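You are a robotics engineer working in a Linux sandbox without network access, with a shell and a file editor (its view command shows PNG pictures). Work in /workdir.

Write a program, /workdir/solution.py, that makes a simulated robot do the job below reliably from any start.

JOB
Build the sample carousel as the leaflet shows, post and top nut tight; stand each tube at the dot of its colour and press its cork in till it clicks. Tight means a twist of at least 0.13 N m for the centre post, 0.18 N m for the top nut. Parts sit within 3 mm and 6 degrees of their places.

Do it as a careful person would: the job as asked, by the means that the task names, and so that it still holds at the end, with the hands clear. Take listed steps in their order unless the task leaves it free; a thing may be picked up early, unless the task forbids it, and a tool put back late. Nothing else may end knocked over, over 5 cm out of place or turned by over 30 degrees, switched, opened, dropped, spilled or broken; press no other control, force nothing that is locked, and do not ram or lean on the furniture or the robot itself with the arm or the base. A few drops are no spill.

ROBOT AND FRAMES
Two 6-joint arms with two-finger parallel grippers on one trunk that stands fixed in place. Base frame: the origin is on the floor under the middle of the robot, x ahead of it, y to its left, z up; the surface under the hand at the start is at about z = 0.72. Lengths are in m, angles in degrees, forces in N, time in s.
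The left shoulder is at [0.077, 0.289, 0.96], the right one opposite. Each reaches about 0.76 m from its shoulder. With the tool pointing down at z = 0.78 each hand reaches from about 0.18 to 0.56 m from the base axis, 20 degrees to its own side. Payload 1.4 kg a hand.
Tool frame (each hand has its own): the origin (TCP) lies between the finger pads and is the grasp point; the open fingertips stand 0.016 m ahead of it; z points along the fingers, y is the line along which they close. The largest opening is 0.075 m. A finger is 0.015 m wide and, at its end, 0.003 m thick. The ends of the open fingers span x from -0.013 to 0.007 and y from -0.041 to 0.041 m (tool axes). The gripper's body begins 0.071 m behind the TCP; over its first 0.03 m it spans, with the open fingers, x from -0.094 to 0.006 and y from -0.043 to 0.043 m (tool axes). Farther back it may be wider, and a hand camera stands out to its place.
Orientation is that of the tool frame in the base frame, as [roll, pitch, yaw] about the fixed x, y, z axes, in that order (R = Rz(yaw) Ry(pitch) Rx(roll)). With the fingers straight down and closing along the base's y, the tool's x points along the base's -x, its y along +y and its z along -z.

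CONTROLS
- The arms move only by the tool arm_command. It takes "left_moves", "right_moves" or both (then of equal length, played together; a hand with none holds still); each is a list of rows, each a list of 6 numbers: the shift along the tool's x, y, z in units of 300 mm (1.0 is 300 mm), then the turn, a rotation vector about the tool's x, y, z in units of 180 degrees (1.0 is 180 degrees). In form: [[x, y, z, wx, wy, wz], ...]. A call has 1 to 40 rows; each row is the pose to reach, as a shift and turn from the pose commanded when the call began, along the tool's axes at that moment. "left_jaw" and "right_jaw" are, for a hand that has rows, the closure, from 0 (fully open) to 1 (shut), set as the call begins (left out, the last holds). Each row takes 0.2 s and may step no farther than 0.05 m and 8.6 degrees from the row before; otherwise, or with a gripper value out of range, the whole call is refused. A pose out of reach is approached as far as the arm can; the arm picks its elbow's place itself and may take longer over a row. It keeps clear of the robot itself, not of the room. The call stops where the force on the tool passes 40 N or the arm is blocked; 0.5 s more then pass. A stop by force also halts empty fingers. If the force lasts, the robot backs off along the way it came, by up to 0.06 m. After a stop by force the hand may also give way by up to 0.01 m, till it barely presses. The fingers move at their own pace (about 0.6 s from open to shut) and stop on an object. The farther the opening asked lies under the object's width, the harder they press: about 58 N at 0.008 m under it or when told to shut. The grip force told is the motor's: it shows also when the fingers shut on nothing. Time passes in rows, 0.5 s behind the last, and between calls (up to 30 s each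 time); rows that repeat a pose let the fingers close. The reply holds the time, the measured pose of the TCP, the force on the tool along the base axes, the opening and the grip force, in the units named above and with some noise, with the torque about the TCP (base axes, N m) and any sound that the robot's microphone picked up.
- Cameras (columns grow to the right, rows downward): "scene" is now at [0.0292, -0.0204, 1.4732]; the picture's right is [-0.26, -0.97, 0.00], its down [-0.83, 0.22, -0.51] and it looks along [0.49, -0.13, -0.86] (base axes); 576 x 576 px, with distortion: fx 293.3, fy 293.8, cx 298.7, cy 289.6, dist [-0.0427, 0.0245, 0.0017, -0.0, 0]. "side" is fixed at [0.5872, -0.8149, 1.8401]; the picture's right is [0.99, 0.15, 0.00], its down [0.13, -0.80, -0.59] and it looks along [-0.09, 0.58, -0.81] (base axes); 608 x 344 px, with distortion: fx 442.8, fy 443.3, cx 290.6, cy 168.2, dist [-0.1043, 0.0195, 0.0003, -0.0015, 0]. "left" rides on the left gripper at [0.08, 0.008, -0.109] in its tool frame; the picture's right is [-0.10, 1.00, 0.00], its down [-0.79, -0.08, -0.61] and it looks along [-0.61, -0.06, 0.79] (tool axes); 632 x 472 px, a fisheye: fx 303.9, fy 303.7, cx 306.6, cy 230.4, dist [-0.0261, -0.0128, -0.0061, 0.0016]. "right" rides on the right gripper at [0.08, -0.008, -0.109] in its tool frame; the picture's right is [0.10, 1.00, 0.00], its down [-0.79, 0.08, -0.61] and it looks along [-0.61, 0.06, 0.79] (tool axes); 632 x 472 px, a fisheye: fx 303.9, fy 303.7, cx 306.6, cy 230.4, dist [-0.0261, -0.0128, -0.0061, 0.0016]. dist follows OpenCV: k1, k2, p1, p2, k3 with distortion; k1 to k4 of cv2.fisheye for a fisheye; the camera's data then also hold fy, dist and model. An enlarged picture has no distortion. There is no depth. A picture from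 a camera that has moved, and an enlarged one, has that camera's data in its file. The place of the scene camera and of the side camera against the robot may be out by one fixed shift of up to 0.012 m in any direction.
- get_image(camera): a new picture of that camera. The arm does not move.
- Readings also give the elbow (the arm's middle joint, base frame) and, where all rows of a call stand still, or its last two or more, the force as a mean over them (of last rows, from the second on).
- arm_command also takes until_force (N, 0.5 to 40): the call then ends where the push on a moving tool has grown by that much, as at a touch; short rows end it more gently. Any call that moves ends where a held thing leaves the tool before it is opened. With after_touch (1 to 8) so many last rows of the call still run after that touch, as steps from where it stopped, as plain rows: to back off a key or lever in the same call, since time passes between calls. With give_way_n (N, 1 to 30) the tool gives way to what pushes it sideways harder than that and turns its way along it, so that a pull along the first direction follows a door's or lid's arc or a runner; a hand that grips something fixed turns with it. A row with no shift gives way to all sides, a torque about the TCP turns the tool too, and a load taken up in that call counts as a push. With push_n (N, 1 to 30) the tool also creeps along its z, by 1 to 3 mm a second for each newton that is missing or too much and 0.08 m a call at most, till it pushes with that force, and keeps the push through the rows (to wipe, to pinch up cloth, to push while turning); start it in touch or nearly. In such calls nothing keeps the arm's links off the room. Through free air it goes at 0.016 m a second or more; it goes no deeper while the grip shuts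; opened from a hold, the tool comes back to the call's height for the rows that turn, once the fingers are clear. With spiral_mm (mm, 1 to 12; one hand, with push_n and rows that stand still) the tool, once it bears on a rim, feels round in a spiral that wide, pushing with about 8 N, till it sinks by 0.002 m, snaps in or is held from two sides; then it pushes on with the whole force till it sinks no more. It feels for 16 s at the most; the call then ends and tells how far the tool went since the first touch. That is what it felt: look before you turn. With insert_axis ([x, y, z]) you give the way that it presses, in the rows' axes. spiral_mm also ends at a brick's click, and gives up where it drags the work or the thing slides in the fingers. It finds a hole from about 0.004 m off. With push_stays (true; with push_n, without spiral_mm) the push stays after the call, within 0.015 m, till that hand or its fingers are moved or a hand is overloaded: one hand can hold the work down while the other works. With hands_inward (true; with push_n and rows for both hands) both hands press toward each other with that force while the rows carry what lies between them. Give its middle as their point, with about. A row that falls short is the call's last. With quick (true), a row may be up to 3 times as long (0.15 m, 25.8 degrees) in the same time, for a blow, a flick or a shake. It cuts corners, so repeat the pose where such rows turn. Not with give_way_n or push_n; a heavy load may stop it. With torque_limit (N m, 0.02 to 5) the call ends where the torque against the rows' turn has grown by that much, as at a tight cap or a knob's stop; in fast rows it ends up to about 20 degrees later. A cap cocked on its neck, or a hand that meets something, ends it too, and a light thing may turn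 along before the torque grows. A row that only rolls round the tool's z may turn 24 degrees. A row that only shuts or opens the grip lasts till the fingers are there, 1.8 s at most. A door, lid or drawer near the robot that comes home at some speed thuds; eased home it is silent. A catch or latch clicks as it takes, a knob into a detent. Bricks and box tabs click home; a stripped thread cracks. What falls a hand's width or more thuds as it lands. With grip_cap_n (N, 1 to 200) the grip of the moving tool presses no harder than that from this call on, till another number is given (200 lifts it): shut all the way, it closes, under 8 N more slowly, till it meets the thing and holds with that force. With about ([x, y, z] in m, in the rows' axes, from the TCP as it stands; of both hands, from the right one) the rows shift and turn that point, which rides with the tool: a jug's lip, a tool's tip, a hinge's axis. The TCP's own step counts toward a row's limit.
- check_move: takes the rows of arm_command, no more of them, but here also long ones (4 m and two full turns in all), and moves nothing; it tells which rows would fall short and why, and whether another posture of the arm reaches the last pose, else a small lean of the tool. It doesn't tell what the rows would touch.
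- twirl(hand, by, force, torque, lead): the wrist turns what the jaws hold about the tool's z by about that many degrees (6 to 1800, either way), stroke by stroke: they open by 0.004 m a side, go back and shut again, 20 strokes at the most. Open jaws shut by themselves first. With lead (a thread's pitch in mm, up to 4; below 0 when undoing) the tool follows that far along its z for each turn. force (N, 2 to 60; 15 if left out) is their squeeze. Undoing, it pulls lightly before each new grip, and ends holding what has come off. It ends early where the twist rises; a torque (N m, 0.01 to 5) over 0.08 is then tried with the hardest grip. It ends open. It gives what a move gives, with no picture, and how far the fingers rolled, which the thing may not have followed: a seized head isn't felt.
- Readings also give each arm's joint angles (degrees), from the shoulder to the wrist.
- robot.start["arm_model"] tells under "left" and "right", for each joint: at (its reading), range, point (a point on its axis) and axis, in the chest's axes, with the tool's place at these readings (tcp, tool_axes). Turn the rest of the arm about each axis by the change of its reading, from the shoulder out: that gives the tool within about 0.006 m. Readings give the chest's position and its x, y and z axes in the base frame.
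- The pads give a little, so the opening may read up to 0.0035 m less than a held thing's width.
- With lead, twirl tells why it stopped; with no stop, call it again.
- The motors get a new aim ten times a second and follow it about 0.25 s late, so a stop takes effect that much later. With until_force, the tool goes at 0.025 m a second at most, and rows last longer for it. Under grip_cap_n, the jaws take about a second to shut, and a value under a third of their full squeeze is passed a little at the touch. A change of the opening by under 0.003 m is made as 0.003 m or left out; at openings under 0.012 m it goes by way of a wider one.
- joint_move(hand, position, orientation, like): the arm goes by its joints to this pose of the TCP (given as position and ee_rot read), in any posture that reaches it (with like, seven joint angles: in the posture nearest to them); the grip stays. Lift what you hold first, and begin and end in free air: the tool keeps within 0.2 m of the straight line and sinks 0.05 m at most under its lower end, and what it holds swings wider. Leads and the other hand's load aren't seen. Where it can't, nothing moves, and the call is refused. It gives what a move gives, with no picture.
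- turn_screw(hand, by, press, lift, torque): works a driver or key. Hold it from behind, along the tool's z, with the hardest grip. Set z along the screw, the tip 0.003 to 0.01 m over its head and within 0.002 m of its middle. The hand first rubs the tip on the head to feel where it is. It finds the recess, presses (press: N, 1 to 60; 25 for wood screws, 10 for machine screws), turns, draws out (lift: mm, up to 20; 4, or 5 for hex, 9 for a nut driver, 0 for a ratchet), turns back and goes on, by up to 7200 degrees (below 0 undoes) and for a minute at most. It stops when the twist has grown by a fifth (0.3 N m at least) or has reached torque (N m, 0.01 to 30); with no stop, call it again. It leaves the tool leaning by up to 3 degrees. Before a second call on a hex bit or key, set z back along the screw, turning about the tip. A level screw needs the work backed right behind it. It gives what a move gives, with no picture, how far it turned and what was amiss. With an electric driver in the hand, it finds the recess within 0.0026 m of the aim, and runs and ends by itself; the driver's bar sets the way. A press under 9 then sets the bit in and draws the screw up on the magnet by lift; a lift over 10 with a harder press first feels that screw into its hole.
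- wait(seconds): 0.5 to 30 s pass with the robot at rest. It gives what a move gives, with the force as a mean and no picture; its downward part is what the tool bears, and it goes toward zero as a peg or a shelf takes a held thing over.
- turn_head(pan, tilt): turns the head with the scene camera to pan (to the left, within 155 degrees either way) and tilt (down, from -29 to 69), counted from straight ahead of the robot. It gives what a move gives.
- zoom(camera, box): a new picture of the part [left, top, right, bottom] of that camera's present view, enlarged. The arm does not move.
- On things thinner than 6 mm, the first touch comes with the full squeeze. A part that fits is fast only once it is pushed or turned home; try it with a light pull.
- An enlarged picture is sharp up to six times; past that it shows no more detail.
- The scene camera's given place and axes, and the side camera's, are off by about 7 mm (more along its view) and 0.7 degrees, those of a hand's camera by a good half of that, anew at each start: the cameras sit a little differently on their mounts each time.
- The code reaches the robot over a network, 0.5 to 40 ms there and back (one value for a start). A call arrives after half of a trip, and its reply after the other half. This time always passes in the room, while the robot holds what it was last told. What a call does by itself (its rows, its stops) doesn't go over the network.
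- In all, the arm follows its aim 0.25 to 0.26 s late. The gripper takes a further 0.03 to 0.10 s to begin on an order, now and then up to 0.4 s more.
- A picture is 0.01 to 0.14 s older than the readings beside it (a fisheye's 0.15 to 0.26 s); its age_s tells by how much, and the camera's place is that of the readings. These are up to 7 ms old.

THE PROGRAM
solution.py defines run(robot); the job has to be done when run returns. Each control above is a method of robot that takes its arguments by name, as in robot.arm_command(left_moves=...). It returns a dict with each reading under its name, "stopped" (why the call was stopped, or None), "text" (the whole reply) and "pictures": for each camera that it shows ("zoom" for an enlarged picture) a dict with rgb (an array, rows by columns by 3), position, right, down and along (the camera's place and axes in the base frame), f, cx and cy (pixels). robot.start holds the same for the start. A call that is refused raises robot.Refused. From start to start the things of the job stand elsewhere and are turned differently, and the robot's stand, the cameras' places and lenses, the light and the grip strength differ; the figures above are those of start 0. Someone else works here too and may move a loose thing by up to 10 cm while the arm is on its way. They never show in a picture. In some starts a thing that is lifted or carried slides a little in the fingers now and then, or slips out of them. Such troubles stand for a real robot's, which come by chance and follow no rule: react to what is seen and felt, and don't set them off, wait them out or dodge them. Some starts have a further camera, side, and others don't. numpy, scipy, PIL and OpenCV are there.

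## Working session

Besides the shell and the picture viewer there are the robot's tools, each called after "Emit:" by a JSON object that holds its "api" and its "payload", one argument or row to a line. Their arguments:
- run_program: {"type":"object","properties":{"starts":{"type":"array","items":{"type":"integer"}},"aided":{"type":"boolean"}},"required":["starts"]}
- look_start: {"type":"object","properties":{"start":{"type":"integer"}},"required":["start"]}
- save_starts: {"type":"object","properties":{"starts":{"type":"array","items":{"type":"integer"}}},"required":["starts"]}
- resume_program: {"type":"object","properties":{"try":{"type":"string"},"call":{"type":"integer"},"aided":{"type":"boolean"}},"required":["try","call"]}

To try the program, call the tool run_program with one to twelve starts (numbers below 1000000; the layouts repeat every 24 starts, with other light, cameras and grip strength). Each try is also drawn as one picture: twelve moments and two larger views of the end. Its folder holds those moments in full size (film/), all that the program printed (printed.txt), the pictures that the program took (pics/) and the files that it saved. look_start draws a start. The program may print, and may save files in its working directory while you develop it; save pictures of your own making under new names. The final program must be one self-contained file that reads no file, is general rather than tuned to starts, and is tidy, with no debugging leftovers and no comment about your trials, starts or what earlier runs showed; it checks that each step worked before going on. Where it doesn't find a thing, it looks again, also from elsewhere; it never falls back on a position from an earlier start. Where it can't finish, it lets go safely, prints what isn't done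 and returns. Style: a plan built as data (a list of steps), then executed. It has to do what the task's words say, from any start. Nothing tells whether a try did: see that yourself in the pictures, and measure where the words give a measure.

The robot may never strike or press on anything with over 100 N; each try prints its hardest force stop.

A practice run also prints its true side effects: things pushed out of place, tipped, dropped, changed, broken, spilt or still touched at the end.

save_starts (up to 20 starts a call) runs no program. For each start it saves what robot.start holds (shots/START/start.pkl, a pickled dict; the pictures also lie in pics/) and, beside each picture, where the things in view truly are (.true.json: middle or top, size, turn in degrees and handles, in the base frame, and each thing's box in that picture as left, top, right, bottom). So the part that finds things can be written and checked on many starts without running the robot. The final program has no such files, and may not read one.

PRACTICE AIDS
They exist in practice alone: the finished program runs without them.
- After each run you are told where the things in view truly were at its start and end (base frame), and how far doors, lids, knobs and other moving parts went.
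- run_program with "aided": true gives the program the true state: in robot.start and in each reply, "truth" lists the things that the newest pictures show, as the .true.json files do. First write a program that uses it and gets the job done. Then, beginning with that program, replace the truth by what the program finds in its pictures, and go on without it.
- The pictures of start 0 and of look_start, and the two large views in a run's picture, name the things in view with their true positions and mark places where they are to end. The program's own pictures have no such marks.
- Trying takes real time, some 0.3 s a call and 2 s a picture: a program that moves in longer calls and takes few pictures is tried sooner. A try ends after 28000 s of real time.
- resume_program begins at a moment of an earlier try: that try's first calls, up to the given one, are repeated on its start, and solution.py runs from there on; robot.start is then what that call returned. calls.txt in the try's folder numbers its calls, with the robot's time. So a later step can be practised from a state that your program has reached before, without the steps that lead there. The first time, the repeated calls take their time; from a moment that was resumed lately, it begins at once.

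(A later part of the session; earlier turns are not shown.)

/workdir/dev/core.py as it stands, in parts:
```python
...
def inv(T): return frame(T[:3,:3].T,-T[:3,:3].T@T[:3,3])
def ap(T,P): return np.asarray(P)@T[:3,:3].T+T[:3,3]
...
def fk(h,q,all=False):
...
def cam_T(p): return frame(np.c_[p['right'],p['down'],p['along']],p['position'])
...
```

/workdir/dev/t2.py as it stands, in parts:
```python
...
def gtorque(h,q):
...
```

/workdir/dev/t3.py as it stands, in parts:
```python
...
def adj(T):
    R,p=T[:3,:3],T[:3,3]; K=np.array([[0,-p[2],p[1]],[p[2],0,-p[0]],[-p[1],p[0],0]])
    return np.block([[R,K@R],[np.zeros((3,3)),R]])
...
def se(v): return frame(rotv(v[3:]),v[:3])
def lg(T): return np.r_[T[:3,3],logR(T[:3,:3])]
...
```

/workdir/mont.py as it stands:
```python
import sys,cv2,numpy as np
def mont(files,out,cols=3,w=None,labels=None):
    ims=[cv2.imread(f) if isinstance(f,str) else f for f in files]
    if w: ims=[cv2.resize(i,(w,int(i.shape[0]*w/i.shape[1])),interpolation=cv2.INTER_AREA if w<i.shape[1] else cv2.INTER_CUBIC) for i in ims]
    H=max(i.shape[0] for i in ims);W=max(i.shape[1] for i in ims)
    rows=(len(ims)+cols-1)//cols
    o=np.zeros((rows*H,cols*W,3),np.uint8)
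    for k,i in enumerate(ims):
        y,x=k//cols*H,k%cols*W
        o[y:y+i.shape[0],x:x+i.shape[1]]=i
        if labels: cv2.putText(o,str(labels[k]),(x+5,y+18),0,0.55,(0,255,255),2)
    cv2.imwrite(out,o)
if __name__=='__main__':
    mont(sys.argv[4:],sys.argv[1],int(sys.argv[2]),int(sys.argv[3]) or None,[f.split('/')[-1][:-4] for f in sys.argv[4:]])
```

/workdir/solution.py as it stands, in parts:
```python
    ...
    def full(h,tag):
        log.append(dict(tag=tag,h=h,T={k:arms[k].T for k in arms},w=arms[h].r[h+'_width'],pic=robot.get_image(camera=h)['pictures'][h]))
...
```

View /workdir/v/a.png

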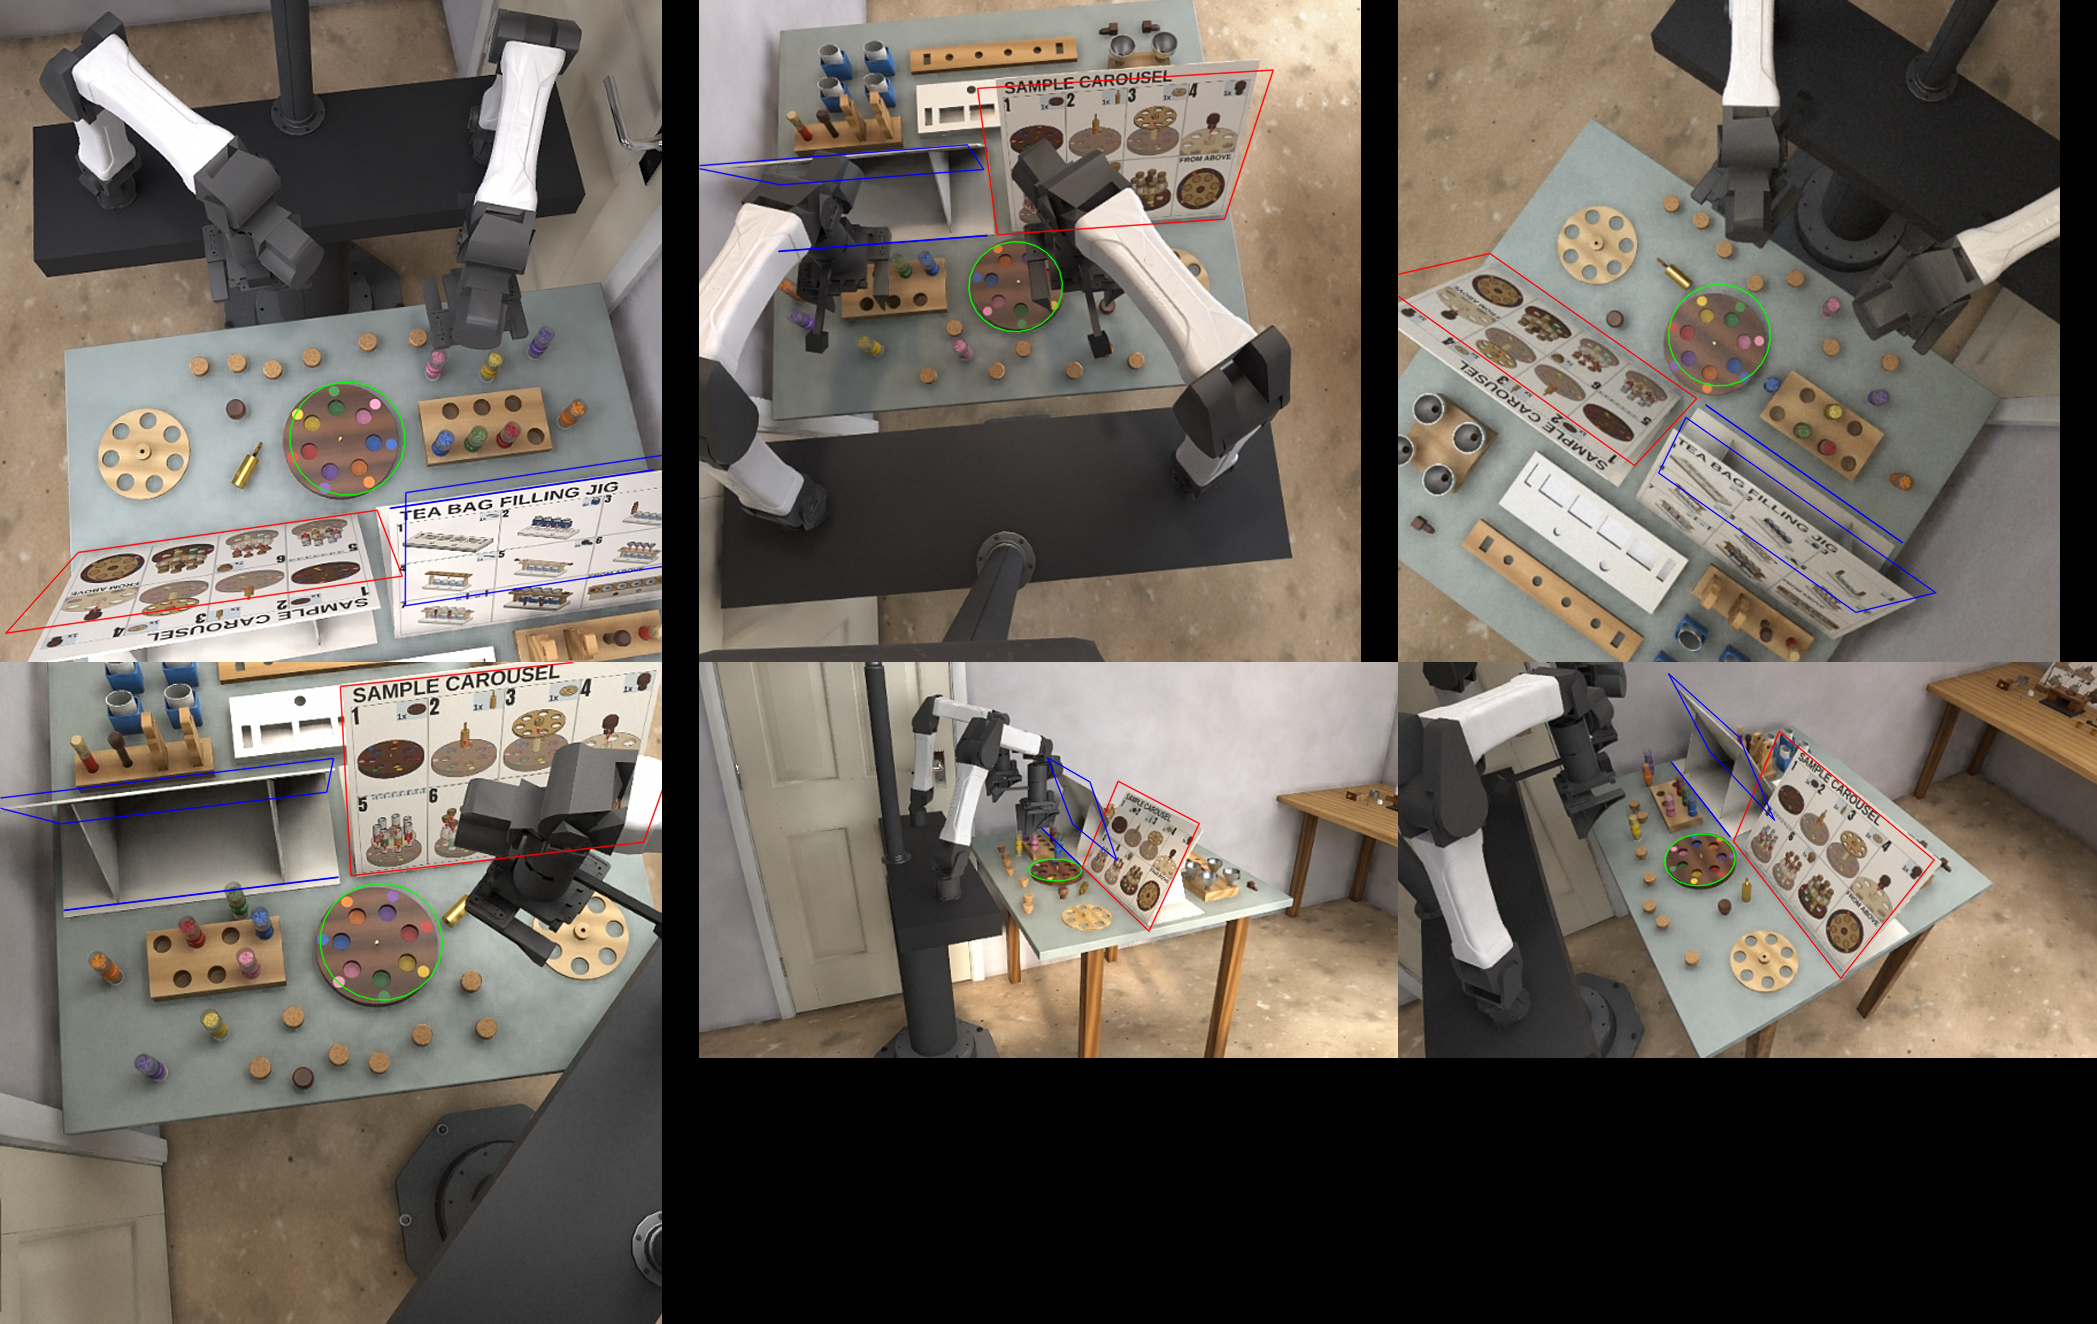

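```bash
cd /workdir
cd dev; cat >> core.py <<'E'
def rays(p,uv):
    uv=np.asarray(uv,float).reshape(-1,1,2); K=np.array([[p['f'],0,p['cx']],[0,p.get('fy',p['f']),p['cy']],[0,0,1.]])
    m=p.get('model')
    if m=='fisheye': xy=cv2.fisheye.undistortPoints(uv,K,np.array(p['dist'],float))
    else: xy=cv2.undistortPoints(uv,K,np.array(p['dist'],float) if m else None)
    d=np.c_[xy.reshape(-1,2),np.ones(len(uv))]; return d/np.linalg.norm(d,axis=1)[:,None]
E
cat > t6.py <<'E'
from vis0 import *
import sys; sys.path.insert(0,'..')
from mont import mont
ims=[];lab=[]
for s in range(24):
    d=pickle.load(open(f'../shots/{s}/start.pkl','rb'))
    ims.append(d['pictures']['right' if s%2 else 'left']['rgb'][:330,:,::-1]); lab.append(s)
mont(ims,'../v/a.png',4,500,lab)
E
python3 t6.py
```

```text
(no output)
```

View /workdir/v/a.png

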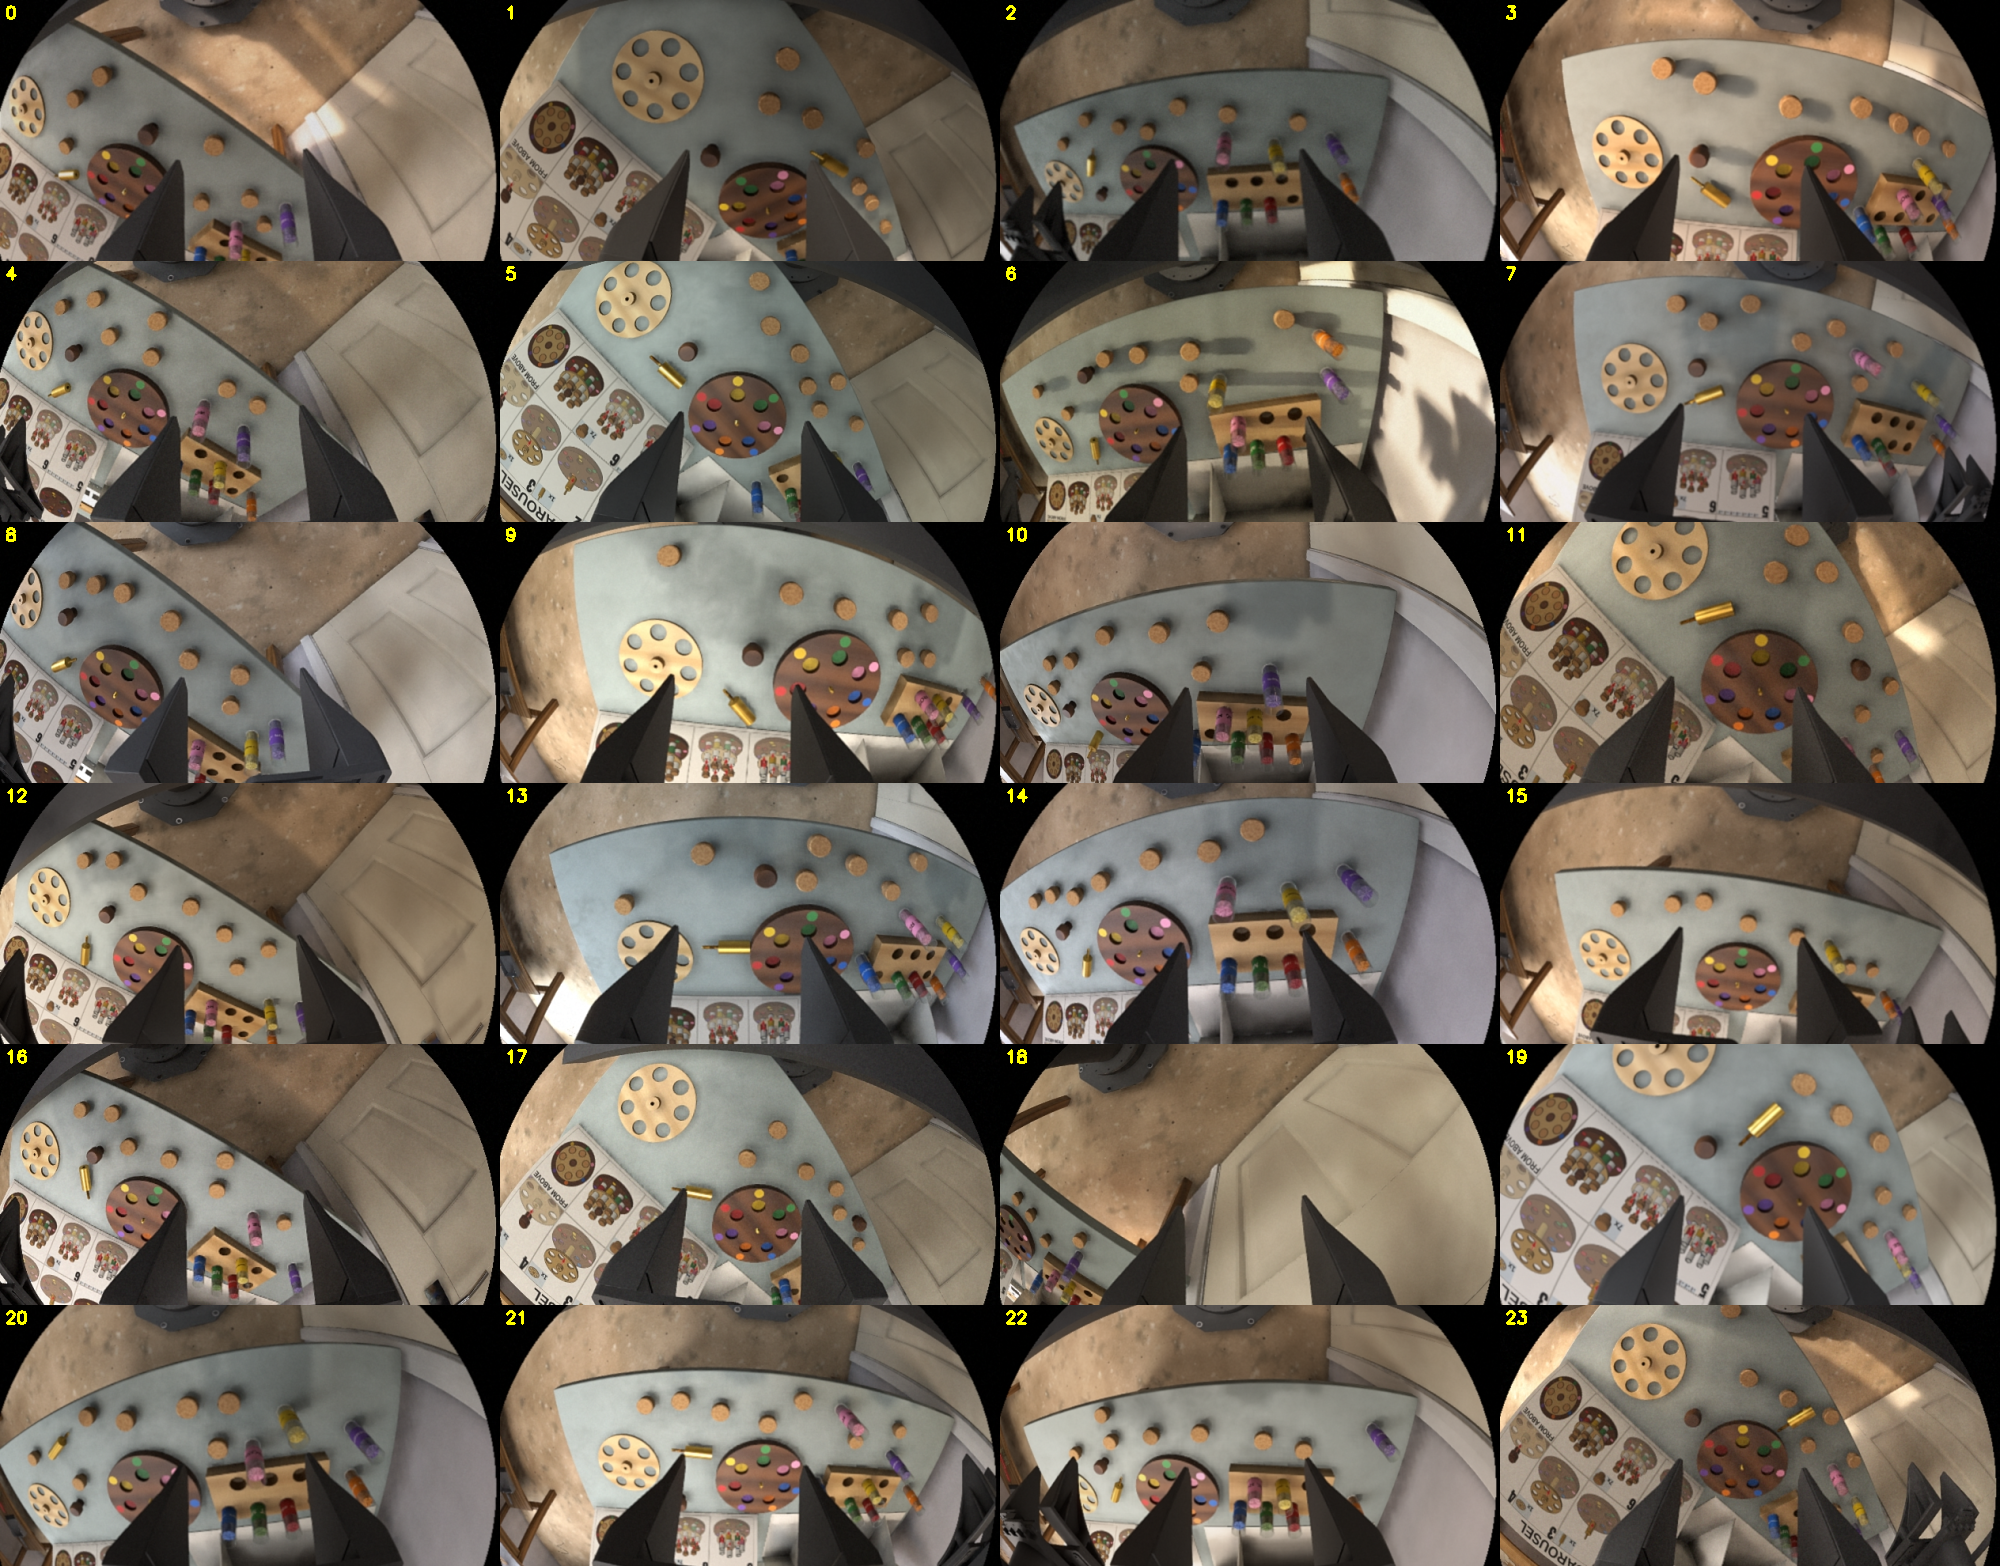

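```bash
cd /workdir/dev; cat > t7.py <<'E'
from t3 import *
def jac(h,q,t,p,X0):
    sg=1 if h=='left' else -1; AX=[5,4,4,4,5,3]; SG=[-sg,1,1,1,sg,-sg]
    G=p[:42].reshape(7,6); Ts=fk(h,q+p[42:48]*t,True); T=np.eye(4); prev=np.eye(4); Fr=[]
    for i,Ti in enumerate(Ts):
        T=T@inv(prev)@Ti@se(G[i]); prev=Ti; Fr.append(T)
    C=T@X0; j=np.zeros((6,54))
    for i in range(7): j[:,6*i:6*i+6]=adj(inv(C)@Fr[i])
    for i in range(6): j[:,42+i]=j[:,6*i+AX[i]]*SG[i]*np.radians(t[i])
    return C,j
def cv(sj,sr,st,sk,k0,n=7):
    out=[];berr=[]
    for s,h,B,X0,qs,M in data:
        taus=np.array([gtorque(h,q) for q in qs]); rng=np.random.default_rng(0)
        sig=np.r_[np.tile([st]*3+[np.radians(sr)]*3,6),[.004]*3,[.008]*3,np.array([1,1,1,3,3,1])*sk,[.1,.1,.002,1e-4,1e-4,.3]]
        for i,a in enumerate([5,4,4,4,5,3]): sig[6*i+a]=np.radians(sj)
        p0=np.zeros(54); p0[42:48]=k0
        for rep in range(5):
            idx=rng.permutation(30); p=p0.copy()
            def one(i):
                C,j=jac(h,qs[i],taus[i],p,X0); Bb=B@se(p[48:]); j[:,48:]=-adj(inv(C)@Bb)
                A=adj(inv(M[i])); return A@j,A@lg(inv(C)@Bb@inv(M[i]))
            w=np.array([1/.0007]*3+[57.3/.1]*3)
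            for it in range(3):
                JR=[one(i) for i in idx[:n]]
                p=p+np.linalg.lstsq(np.vstack([j*w[:,None] for j,r in JR]+[np.diag(1/sig)]),np.concatenate([r*w for j,r in JR]+[(p0-p)/sig]),rcond=None)[0]
            out+=[one(i)[1] for i in idx[n:]]; berr.append(p[48:])
    u=[1e3]*3+[57.3]*3
    print(sj,sr,st,sk,k0,n,np.percentile(np.abs(out),80,axis=0).__mul__(u).round(2),'base',(np.sqrt(np.mean(np.square(berr),0))*u).round(1)[[0,1,5]])
cv(2,.001,1e-5,1e-4,0)
cv(2,.1,5e-4,1e-4,0)
cv(2,.3,1e-3,1e-4,0)
cv(2,.3,2e-3,1e-4,0)
cv(2,.1,2e-3,1e-4,0)
cv(2,.3,5e-4,1e-4,0)
cv(2,.6,1e-3,1e-4,0)
cv(2,.3,1e-3,.1,0)
cv(2,.3,1e-3,.05,[0,.03,.06,.35,.5,0])
cv(1.2,.3,1e-3,.05,[0,.03,.06,.35,.5,0])
cv(1.2,.3,1e-3,.05,[0,.03,.06,.35,.5,0],4)
cv(1.2,.3,1e-3,.05,[0,.03,.06,.35,.5,0],15)
E
python3 t7.py
```

```text
2 0.001 1e-05 0.0001 0 7 [1.27 1.39 1.35 0.17 0.12 0.18] base [9.5 3.3 0.3]
2 0.1 0.0005 0.0001 0 7 [1.2  1.33 1.22 0.15 0.12 0.17] base [9.7 3.4 0.3]
2 0.3 0.001 0.0001 0 7 [1.21 1.33 1.04 0.14 0.13 0.18] base [10.   3.5  0.4]
2 0.3 0.002 0.0001 0 7 [1.21 1.36 0.9  0.14 0.13 0.18] base [10.5  3.6  0.4]
2 0.1 0.002 0.0001 0 7 [1.2  1.29 0.87 0.14 0.13 0.17] base [10.6  3.7  0.3]
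2 0.3 0.0005 0.0001 0 7 [1.2  1.36 1.22 0.14 0.13 0.18] base [9.8 3.4 0.4]
2 0.6 0.001 0.0001 0 7 [1.3  1.39 1.07 0.15 0.13 0.2 ] base [10.2  3.8  0.4]
2 0.3 0.001 0.1 0 7 [1.17 1.3  1.02 0.15 0.11 0.18] base [9.8 3.3 0.3]
2 0.3 0.001 0.05 [0, 0.03, 0.06, 0.35, 0.5, 0] 7 [1.11 1.38 1.   0.16 0.1  0.18] base [10.   3.4  0.3]
1.2 0.3 0.001 0.05 [0, 0.03, 0.06, 0.35, 0.5, 0] 7 [1.13 1.35 1.   0.15 0.1  0.18] base [10.   3.3  0.3]
1.2 0.3 0.001 0.05 [0, 0.03, 0.06, 0.35, 0.5, 0] 4 [1.44 1.81 1.39 0.2  0.15 0.21] base [10.7  3.4  0.4]
1.2 0.3 0.001 0.05 [0, 0.03, 0.06, 0.35, 0.5, 0] 15 [0.87 1.17 0.77 0.12 0.08 0.17] base [10.   3.4  0.3]
```

```bash
cd /workdir; df -h . | tail -1; mkdir -p src; cat > src/10_geometry.py <<'E'


# ---------------------------------------------------------------------------
# Geometry
# ---------------------------------------------------------------------------

UP = np.array([0.0, 0.0, 1.0])


def unit(v):
    v = np.asarray(v, float)
    return v / np.maximum(np.linalg.norm(v, axis=-1, keepdims=True), 1e-12)


def length(v):
    return float(np.linalg.norm(v))


def wrap(angle, period=360.0):
    return (angle + period / 2) % period - period / 2


def heading(v):
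    return math.degrees(math.atan2(v[1], v[0]))


def toward(azimuth):
    return np.array([math.cos(math.radians(azimuth)), math.sin(math.radians(azimuth)), 0.0])


def rotation(vector):
    return cv2.Rodrigues(np.asarray(vector, float))[0]


def rotvec(R):
    return Rotation.from_matrix(R).as_rotvec()


def about(axis, degrees):
    return rotation(np.asarray(axis, float) * math.radians(degrees))


def frame(R=None, p=None):
    T = np.eye(4)
    if R is not None:
        T[:3, :3] = R
    if p is not None:
        T[:3, 3] = p
    return T


def inverse(T):
    return frame(T[:3, :3].T, -T[:3, :3].T @ T[:3, 3])


def carry(T, points):
    return np.asarray(points, float) @ T[:3, :3].T + T[:3, 3]


def shifted(T, offset):
    return frame(T[:3, :3], T[:3, 3] + offset)


def turned(T, R, pivot):
    """The pose T after a turn R about the point pivot."""
    return frame(R @ T[:3, :3], pivot + R @ (T[:3, 3] - pivot))


def nudge(twist):
    return frame(rotation(twist[3:]), twist[:3])


def twist_of(T):
    return np.r_[T[:3, 3], rotvec(T[:3, :3])]


def skew(v):
    return np.array([[0, -v[2], v[1]], [v[2], 0, -v[0]], [-v[1], v[0], 0.0]])


def adjoint(T):
    R = T[:3, :3]
    return np.block([[R, skew(T[:3, 3]) @ R], [np.zeros((3, 3)), R]])


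def aligning(a, b):
    """The smallest turn that takes direction a to direction b."""
    axis = np.cross(a, b)
    return rotation(unit(axis) * math.atan2(length(axis), a @ b))


def gap(A, B):
    """Distance in metres and angle in degrees between two poses."""
    twist = twist_of(inverse(A) @ B)
    return length(twist[:3]), math.degrees(length(twist[3:]))


def tool_axes(azimuth, lean, roll=0.0):
    """Fingers down, closing level, then leaned so that their tips point toward azimuth."""
    return about(UP, azimuth) @ about([0, 1, 0], -lean) @ np.diag([-1.0, 1, -1]) @ about(UP, roll)


def ring(radius, z=0.0, count=24, centre=(0, 0, 0)):
    a = np.arange(count) * 2 * np.pi / count
    return np.c_[radius * np.cos(a), radius * np.sin(a), np.full(count, z)] + centre


def straight(A, B, step=0.035, turn=7.0):
    """Poses along the straight way from A to B, without A."""
    distance, angle = gap(A, B)
    count = max(1, math.ceil(max(distance / step, angle / turn)))
    spin = rotvec(A[:3, :3].T @ B[:3, :3])
    return [frame(A[:3, :3] @ rotation(spin * s), A[:3, 3] + (B[:3, 3] - A[:3, 3]) * s)
            for s in np.arange(1, count + 1) / count]
E
cat > src/20_arm.py <<'E'


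# ---------------------------------------------------------------------------
# One arm: kinematics, its calibration, motion
# ---------------------------------------------------------------------------

SHOULDER_OUT, SHOULDER_UP, UPPER_ARM = 0.02, 0.0409, 0.264
FOREARM = np.array([0.245, 0.0, 0.06])
WRIST_LINK, ROLL_LINK = 0.074, 0.0353
FLANGE = frame([[0, 0, 1], [0, 1, 0], [-1, 0, 0]], [0.131, 0, -0.044])
JOINT_AXES = np.eye(3)[[2, 1, 1, 1, 2, 0]]
ELBOW_STRAIGHT = math.degrees(math.atan2(FOREARM[2], FOREARM[0]))
FULL_OPENING = 0.075
MAX_ROWS = 40


class Trouble(Exception):
    """A step did not go as planned."""


class Hand:
    """An arm with its gripper and camera.

    Poses are true poses of the fingers in the room, unless they are called `read`:
    those are what the motors report. `errors` and `eye` convert between the two.
    """

    def __init__(self, robot, side):
        start = robot.start
        model = start["arm_model"][side]
        self.robot, self.side = robot, side
        self.sign = 1 if side == "left" else -1
        self.root = np.add(start["chest position"], model["point"][0])
        self.limits = np.delete(np.array(model["range"], float), 2, axis=0)
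        self.limits[2, 0] = ELBOW_STRAIGHT
        self.reply = start
        self.lens = View(start["pictures"][side], side)
        self.mount = inverse(self.read) @ self.lens.told
        self.eye = self.mount.copy()
        self.errors = np.zeros((7, 6))
        self.load = None
        self.load_pose = None

    # Kinematics

    def links(self, joints, errors=None):
        """Frames of the six links and of the tool."""
        angles = (joints - np.array([0, 0, 90, 0, 90, 0])) * [-self.sign, 1, 1, 1, self.sign, -self.sign]
        offsets = (self.root, [SHOULDER_OUT, 0, SHOULDER_UP], [0, 0, UPPER_ARM], FOREARM,
                   [WRIST_LINK, 0, 0], [ROLL_LINK, 0, 0])
        steps = [frame(about(axis, angle), offset) for axis, angle, offset in zip(JOINT_AXES, angles, offsets)]
        T, frames = np.eye(4), []
        for i, step in enumerate(steps + [FLANGE]):
            T = T @ step if errors is None else T @ step @ nudge(errors[i])
            frames.append(T)
        return frames

    def joints(self, read):
        """Joint angles for a read pose; beyond reach the elbow comes out past straight."""
        R = read[:3, :3]
        wrist = read[:3, 3] - (FLANGE[0, 3] + ROLL_LINK) * R[:, 2] + FLANGE[2, 3] * R[:, 0] - self.root
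        swing = math.atan2(wrist[1], wrist[0])
        R = rotation([0, 0, -swing]) @ R
        side = math.asin(min(1.0, max(-1.0, R[1, 2])))
        pitch = math.atan2(-R[2, 2], R[0, 2])
        out = math.hypot(wrist[0], wrist[1]) - SHOULDER_OUT - WRIST_LINK * math.cos(pitch)
        up = wrist[2] - SHOULDER_UP + WRIST_LINK * math.sin(pitch)
        span, fore = math.hypot(out, up), length(FOREARM)
        cosine = (UPPER_ARM ** 2 + span ** 2 - fore ** 2) / (2 * UPPER_ARM * span)
        upper = math.pi / 2 - math.atan2(up, out) - math.acos(min(1.0, cosine))
        lower = math.radians(ELBOW_STRAIGHT) - math.atan2(up - UPPER_ARM * math.cos(upper),
                                                          out - UPPER_ARM * math.sin(upper))
        rest = (rotation([0, pitch, 0]) @ rotation([0, 0, side])).T @ R
        joints = np.degrees([-self.sign * swing, upper, lower - upper + math.pi / 2, pitch - lower,
                             math.pi / 2 + self.sign * side, -self.sign * math.atan2(rest[2, 1], rest[1, 1])])
        joints[2] -= 100 * max(0.0, span - UPPER_ARM - fore)
        joints[3] = wrap(joints[3])
        return joints

    def distortion(self, read):
        """The true tool frame, seen from the read one."""
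        joints = self.joints(read)
        return inverse(self.links(joints)[-1]) @ self.links(joints, self.errors)[-1] @ self.mount @ inverse(self.eye)

    def to_read(self, pose):
        read = pose
        for _ in range(2):
            read = pose @ inverse(self.distortion(read))
        return read

    def slack(self, joints):
        """Degrees to the nearest joint limit; the elbow's count half, as its last ones add no reach."""
        room = np.minimum(joints - self.limits[:, 0], self.limits[:, 1] - joints)
        room[2] /= 2
        return float(room.min())

    def bearing(self, point):
        return heading(point - self.root)

    # Readings

    @property
    def read(self):
        R = Rotation.from_euler("xyz", self.reply[self.side + "_ee_rot"], degrees=True).as_matrix()
        return frame(R, self.reply[self.side + "_position"])

    @property
    def pose(self):
        return self.read @ self.distortion(self.read)

    @property
    def opening(self):
        return self.reply[self.side + "_width"]

    @property
    def force(self):
        return np.array(self.reply.get(self.side + "_mean force", self.reply[self.side + "_force"]))

    @property
    def torque(self):
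        return np.array(self.reply[self.side + "_torque"])

    # Motion

    def play(self, reads, opening=None, **options):
        """Runs through read poses. The rows start from the measured pose, which cancels the arm's sag."""
        if opening is not None:
            options[self.side + "_jaw"] = float(np.clip(1 - opening / FULL_OPENING, 0, 1))
        origin = self.read
        for first in range(0, len(reads), MAX_ROWS):
            batch = reads[first:first + MAX_ROWS]
            rows = [twist_of(inverse(origin) @ T) / np.repeat([0.3, np.pi], 3) for T in batch]
            self.reply = self.robot.arm_command(**{self.side + "_moves": np.round(rows, 6).tolist()}, **options)
            if self.reply["stopped"]:
                break
            origin = batch[-1]
        return self.reply["stopped"]

    def slide(self, pose, step=0.02, rest=0, **options):
        """A straight move; returns why it stopped early, if it did."""
        reads = straight(self.read, self.to_read(pose), step, step * 250)
        return self.play(reads + reads[-1:] * rest, **options)

    def settle(self, pose, tolerance=0.0005, tries=4):
        """Small corrections until friction lets the arm rest at the pose."""
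        for _ in range(tries):
            distance, angle = gap(self.pose, pose)
            if distance < tolerance and angle < tolerance * 700:
                break
            self.slide(pose)

    def jaws(self, opening, rows=4, **options):
        return self.play([self.read] * rows, opening, **options)

    def pause(self, seconds=0.5):
        self.reply = self.robot.wait(seconds=seconds)

    # Pictures

    def look(self, points=None):
        """A picture of the hand's camera, enlarged on the given points of the room if there are any."""
        if points is None:
            picture = self.robot.get_image(camera=self.side)["pictures"][self.side]
        else:
            box = self.lens.box_around(carry(inverse(self.pose @ self.eye), points))
            picture = self.robot.zoom(camera=self.side, box=box)["pictures"]["zoom"]
        view = View(picture, self.side)
        view.read = view.told @ inverse(self.mount)
        self.locate(view)
        return view

    def locate(self, view):
        view.tool = view.read @ self.distortion(view.read)
        view.camera = view.tool @ self.eye
E
cat > src/15_view.py <<'E'


# ---------------------------------------------------------------------------
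# Pictures
# ---------------------------------------------------------------------------

class View:
    """A picture with its lens. `told` is the camera pose that came with it, `camera` the best estimate."""

    def __init__(self, picture, source):
        self.source = source
        self.rgb = np.ascontiguousarray(picture["rgb"], np.uint8)
        self.size = np.array(self.rgb.shape[1::-1])
        self.focal = np.array([picture["f"], picture.get("fy", picture["f"])], float)
        self.centre = np.array([picture["cx"], picture["cy"]], float)
        self.model = picture.get("model")
        self.dist = np.array(picture.get("dist", np.zeros(5)), float)
        axes = np.c_[picture["right"], picture["down"], picture["along"]]
        self.told = frame(Rotation.from_matrix(axes).as_matrix(), picture["position"])
        self.camera = self.told
        self.read = self.tool = self.blind = None

    def pixels(self, points):
        """Pixels of points given in the camera's frame."""
        k = self.dist
        xy = points[..., :2] / np.maximum(points[..., 2:], 1e-6)
        if self.model == "fisheye":
            off_axis = np.linalg.norm(points[..., :2], axis=-1, keepdims=True) + 1e-12
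            angle = np.minimum(np.arctan2(off_axis, points[..., 2:]), 1.3)
            xy = points[..., :2] / off_axis * angle * np.polyval([k[3], k[2], k[1], k[0], 1], angle ** 2)
        elif self.model:
            xy = xy * np.polyval([k[4], k[1], k[0], 1], np.minimum((xy ** 2).sum(-1, keepdims=True), 4))
        return xy * self.focal + self.centre

    def project(self, points):
        return self.pixels(carry(inverse(self.camera), points))

    def rays(self, pixels):
        """Unit directions, in the camera's frame, through the pixels."""
        xy = ((np.asarray(pixels, float) - self.centre) / self.focal).reshape(-1, 1, 2)
        if self.model == "fisheye":
            xy = cv2.fisheye.undistortPoints(xy, np.eye(3), self.dist)
        elif self.model:
            xy = cv2.undistortPoints(xy, np.eye(3), self.dist)
        return unit(np.c_[xy.reshape(-1, 2), np.ones(len(xy))])

    def shows(self, pixels, border=0):
        inside = ((pixels >= border) & (pixels <= self.size - 1 - border)).all(-1)
        if self.blind is not None:
            inside &= sample(self.blind, pixels) < 0.5
        return inside

    def box_around(self, points):
        """A square box in the picture around points given in the camera's frame."""
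        pixels = np.clip(self.pixels(points), 0, self.size)
        low, high = pixels.min(0), pixels.max(0)
        half = np.clip((high - low).max() / 2, 55, self.size.min() / 2)
        middle = np.clip((low + high) / 2, half, self.size - half)
        return [int(round(v)) for v in np.r_[middle - half, middle + half]]

    def smooth(self, sigma=1.0):
        return cv2.GaussianBlur(self.rgb.astype(np.float32), (0, 0), sigma)


def sample(image, pixels):
    """Interpolated values of an image at an array of pixels of any shape."""
    flat = np.clip(np.reshape(pixels, (-1, 2)), -9, 9999).astype(np.float32)
    grid = np.resize(flat, (len(flat) // 1024 + 1, 1024, 2))
    values = cv2.remap(image, grid[..., 0], grid[..., 1], cv2.INTER_LINEAR, borderMode=cv2.BORDER_REPLICATE)
    return values.reshape(-1, *image.shape[2:])[:len(flat)].reshape(pixels.shape[:-1] + image.shape[2:])


def hue_saturation(rgb):
    hsv = cv2.cvtColor(np.asarray(rgb, np.float32).reshape(-1, 1, 3), cv2.COLOR_RGB2HSV).reshape(np.shape(rgb))
    return hsv[..., 0], hsv[..., 1]


def peaks(score, radius, floor):
    """Row and column of the local maxima of a map, best first."""
    score = np.asarray(score, np.float32)
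    disc = cv2.getStructuringElement(cv2.MORPH_ELLIPSE, (2 * radius + 1, 2 * radius + 1))
    cells = np.argwhere((score >= cv2.dilate(score, disc)) & (score > floor))
    found = []
    for cell in cells[np.argsort(-score[tuple(cells.T)])]:
        if all(length(cell - other) > radius for other in found):
            found.append(cell)
    return np.array(found, int).reshape(-1, 2)
E
cat > src/00_head.py <<'E'
"""Builds the sample carousel: post, disc, top nut, seven tubes, seven corks."""

import itertools
import math
from dataclasses import dataclass, field

import cv2
import numpy as np
from scipy.spatial.transform import Rotation
E
cd dev; cat > t8.py <<'E'
from core import *
import sys; sys.path.insert(0,'..')
from mont import mont
ims=[]
for s,cam in ((14,'scene'),(3,'side'),(12,'scene')):
    d=pickle.load(open(f'../shots/{s}/start.pkl','rb')); p=d['pictures'][cam]
    im=p['rgb'][...,::-1].copy()
    def draw(P,c):
        uv=project(p,ap(inv(cam_T(p)),np.array(P,float))); cv2.polylines(im,[(uv*8).astype(np.int32)],True,c,1,cv2.LINE_AA,3)
    x0,x1,y,z0,z1=eval(sys.argv[1])
    for z in (z0,z1): draw([[x0,-y,z],[x1,-y,z],[x1,0,z],[x1,y,z],[x0,y,z]],(0,255,0))
    ims.append(im)
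mont(ims,'../v/a.png',3)
E
python3 t8.py "[-.11,.14,.46,.80,.893]"
```

```text
/dev/vda        252G  1.9G   80G   3% /
```

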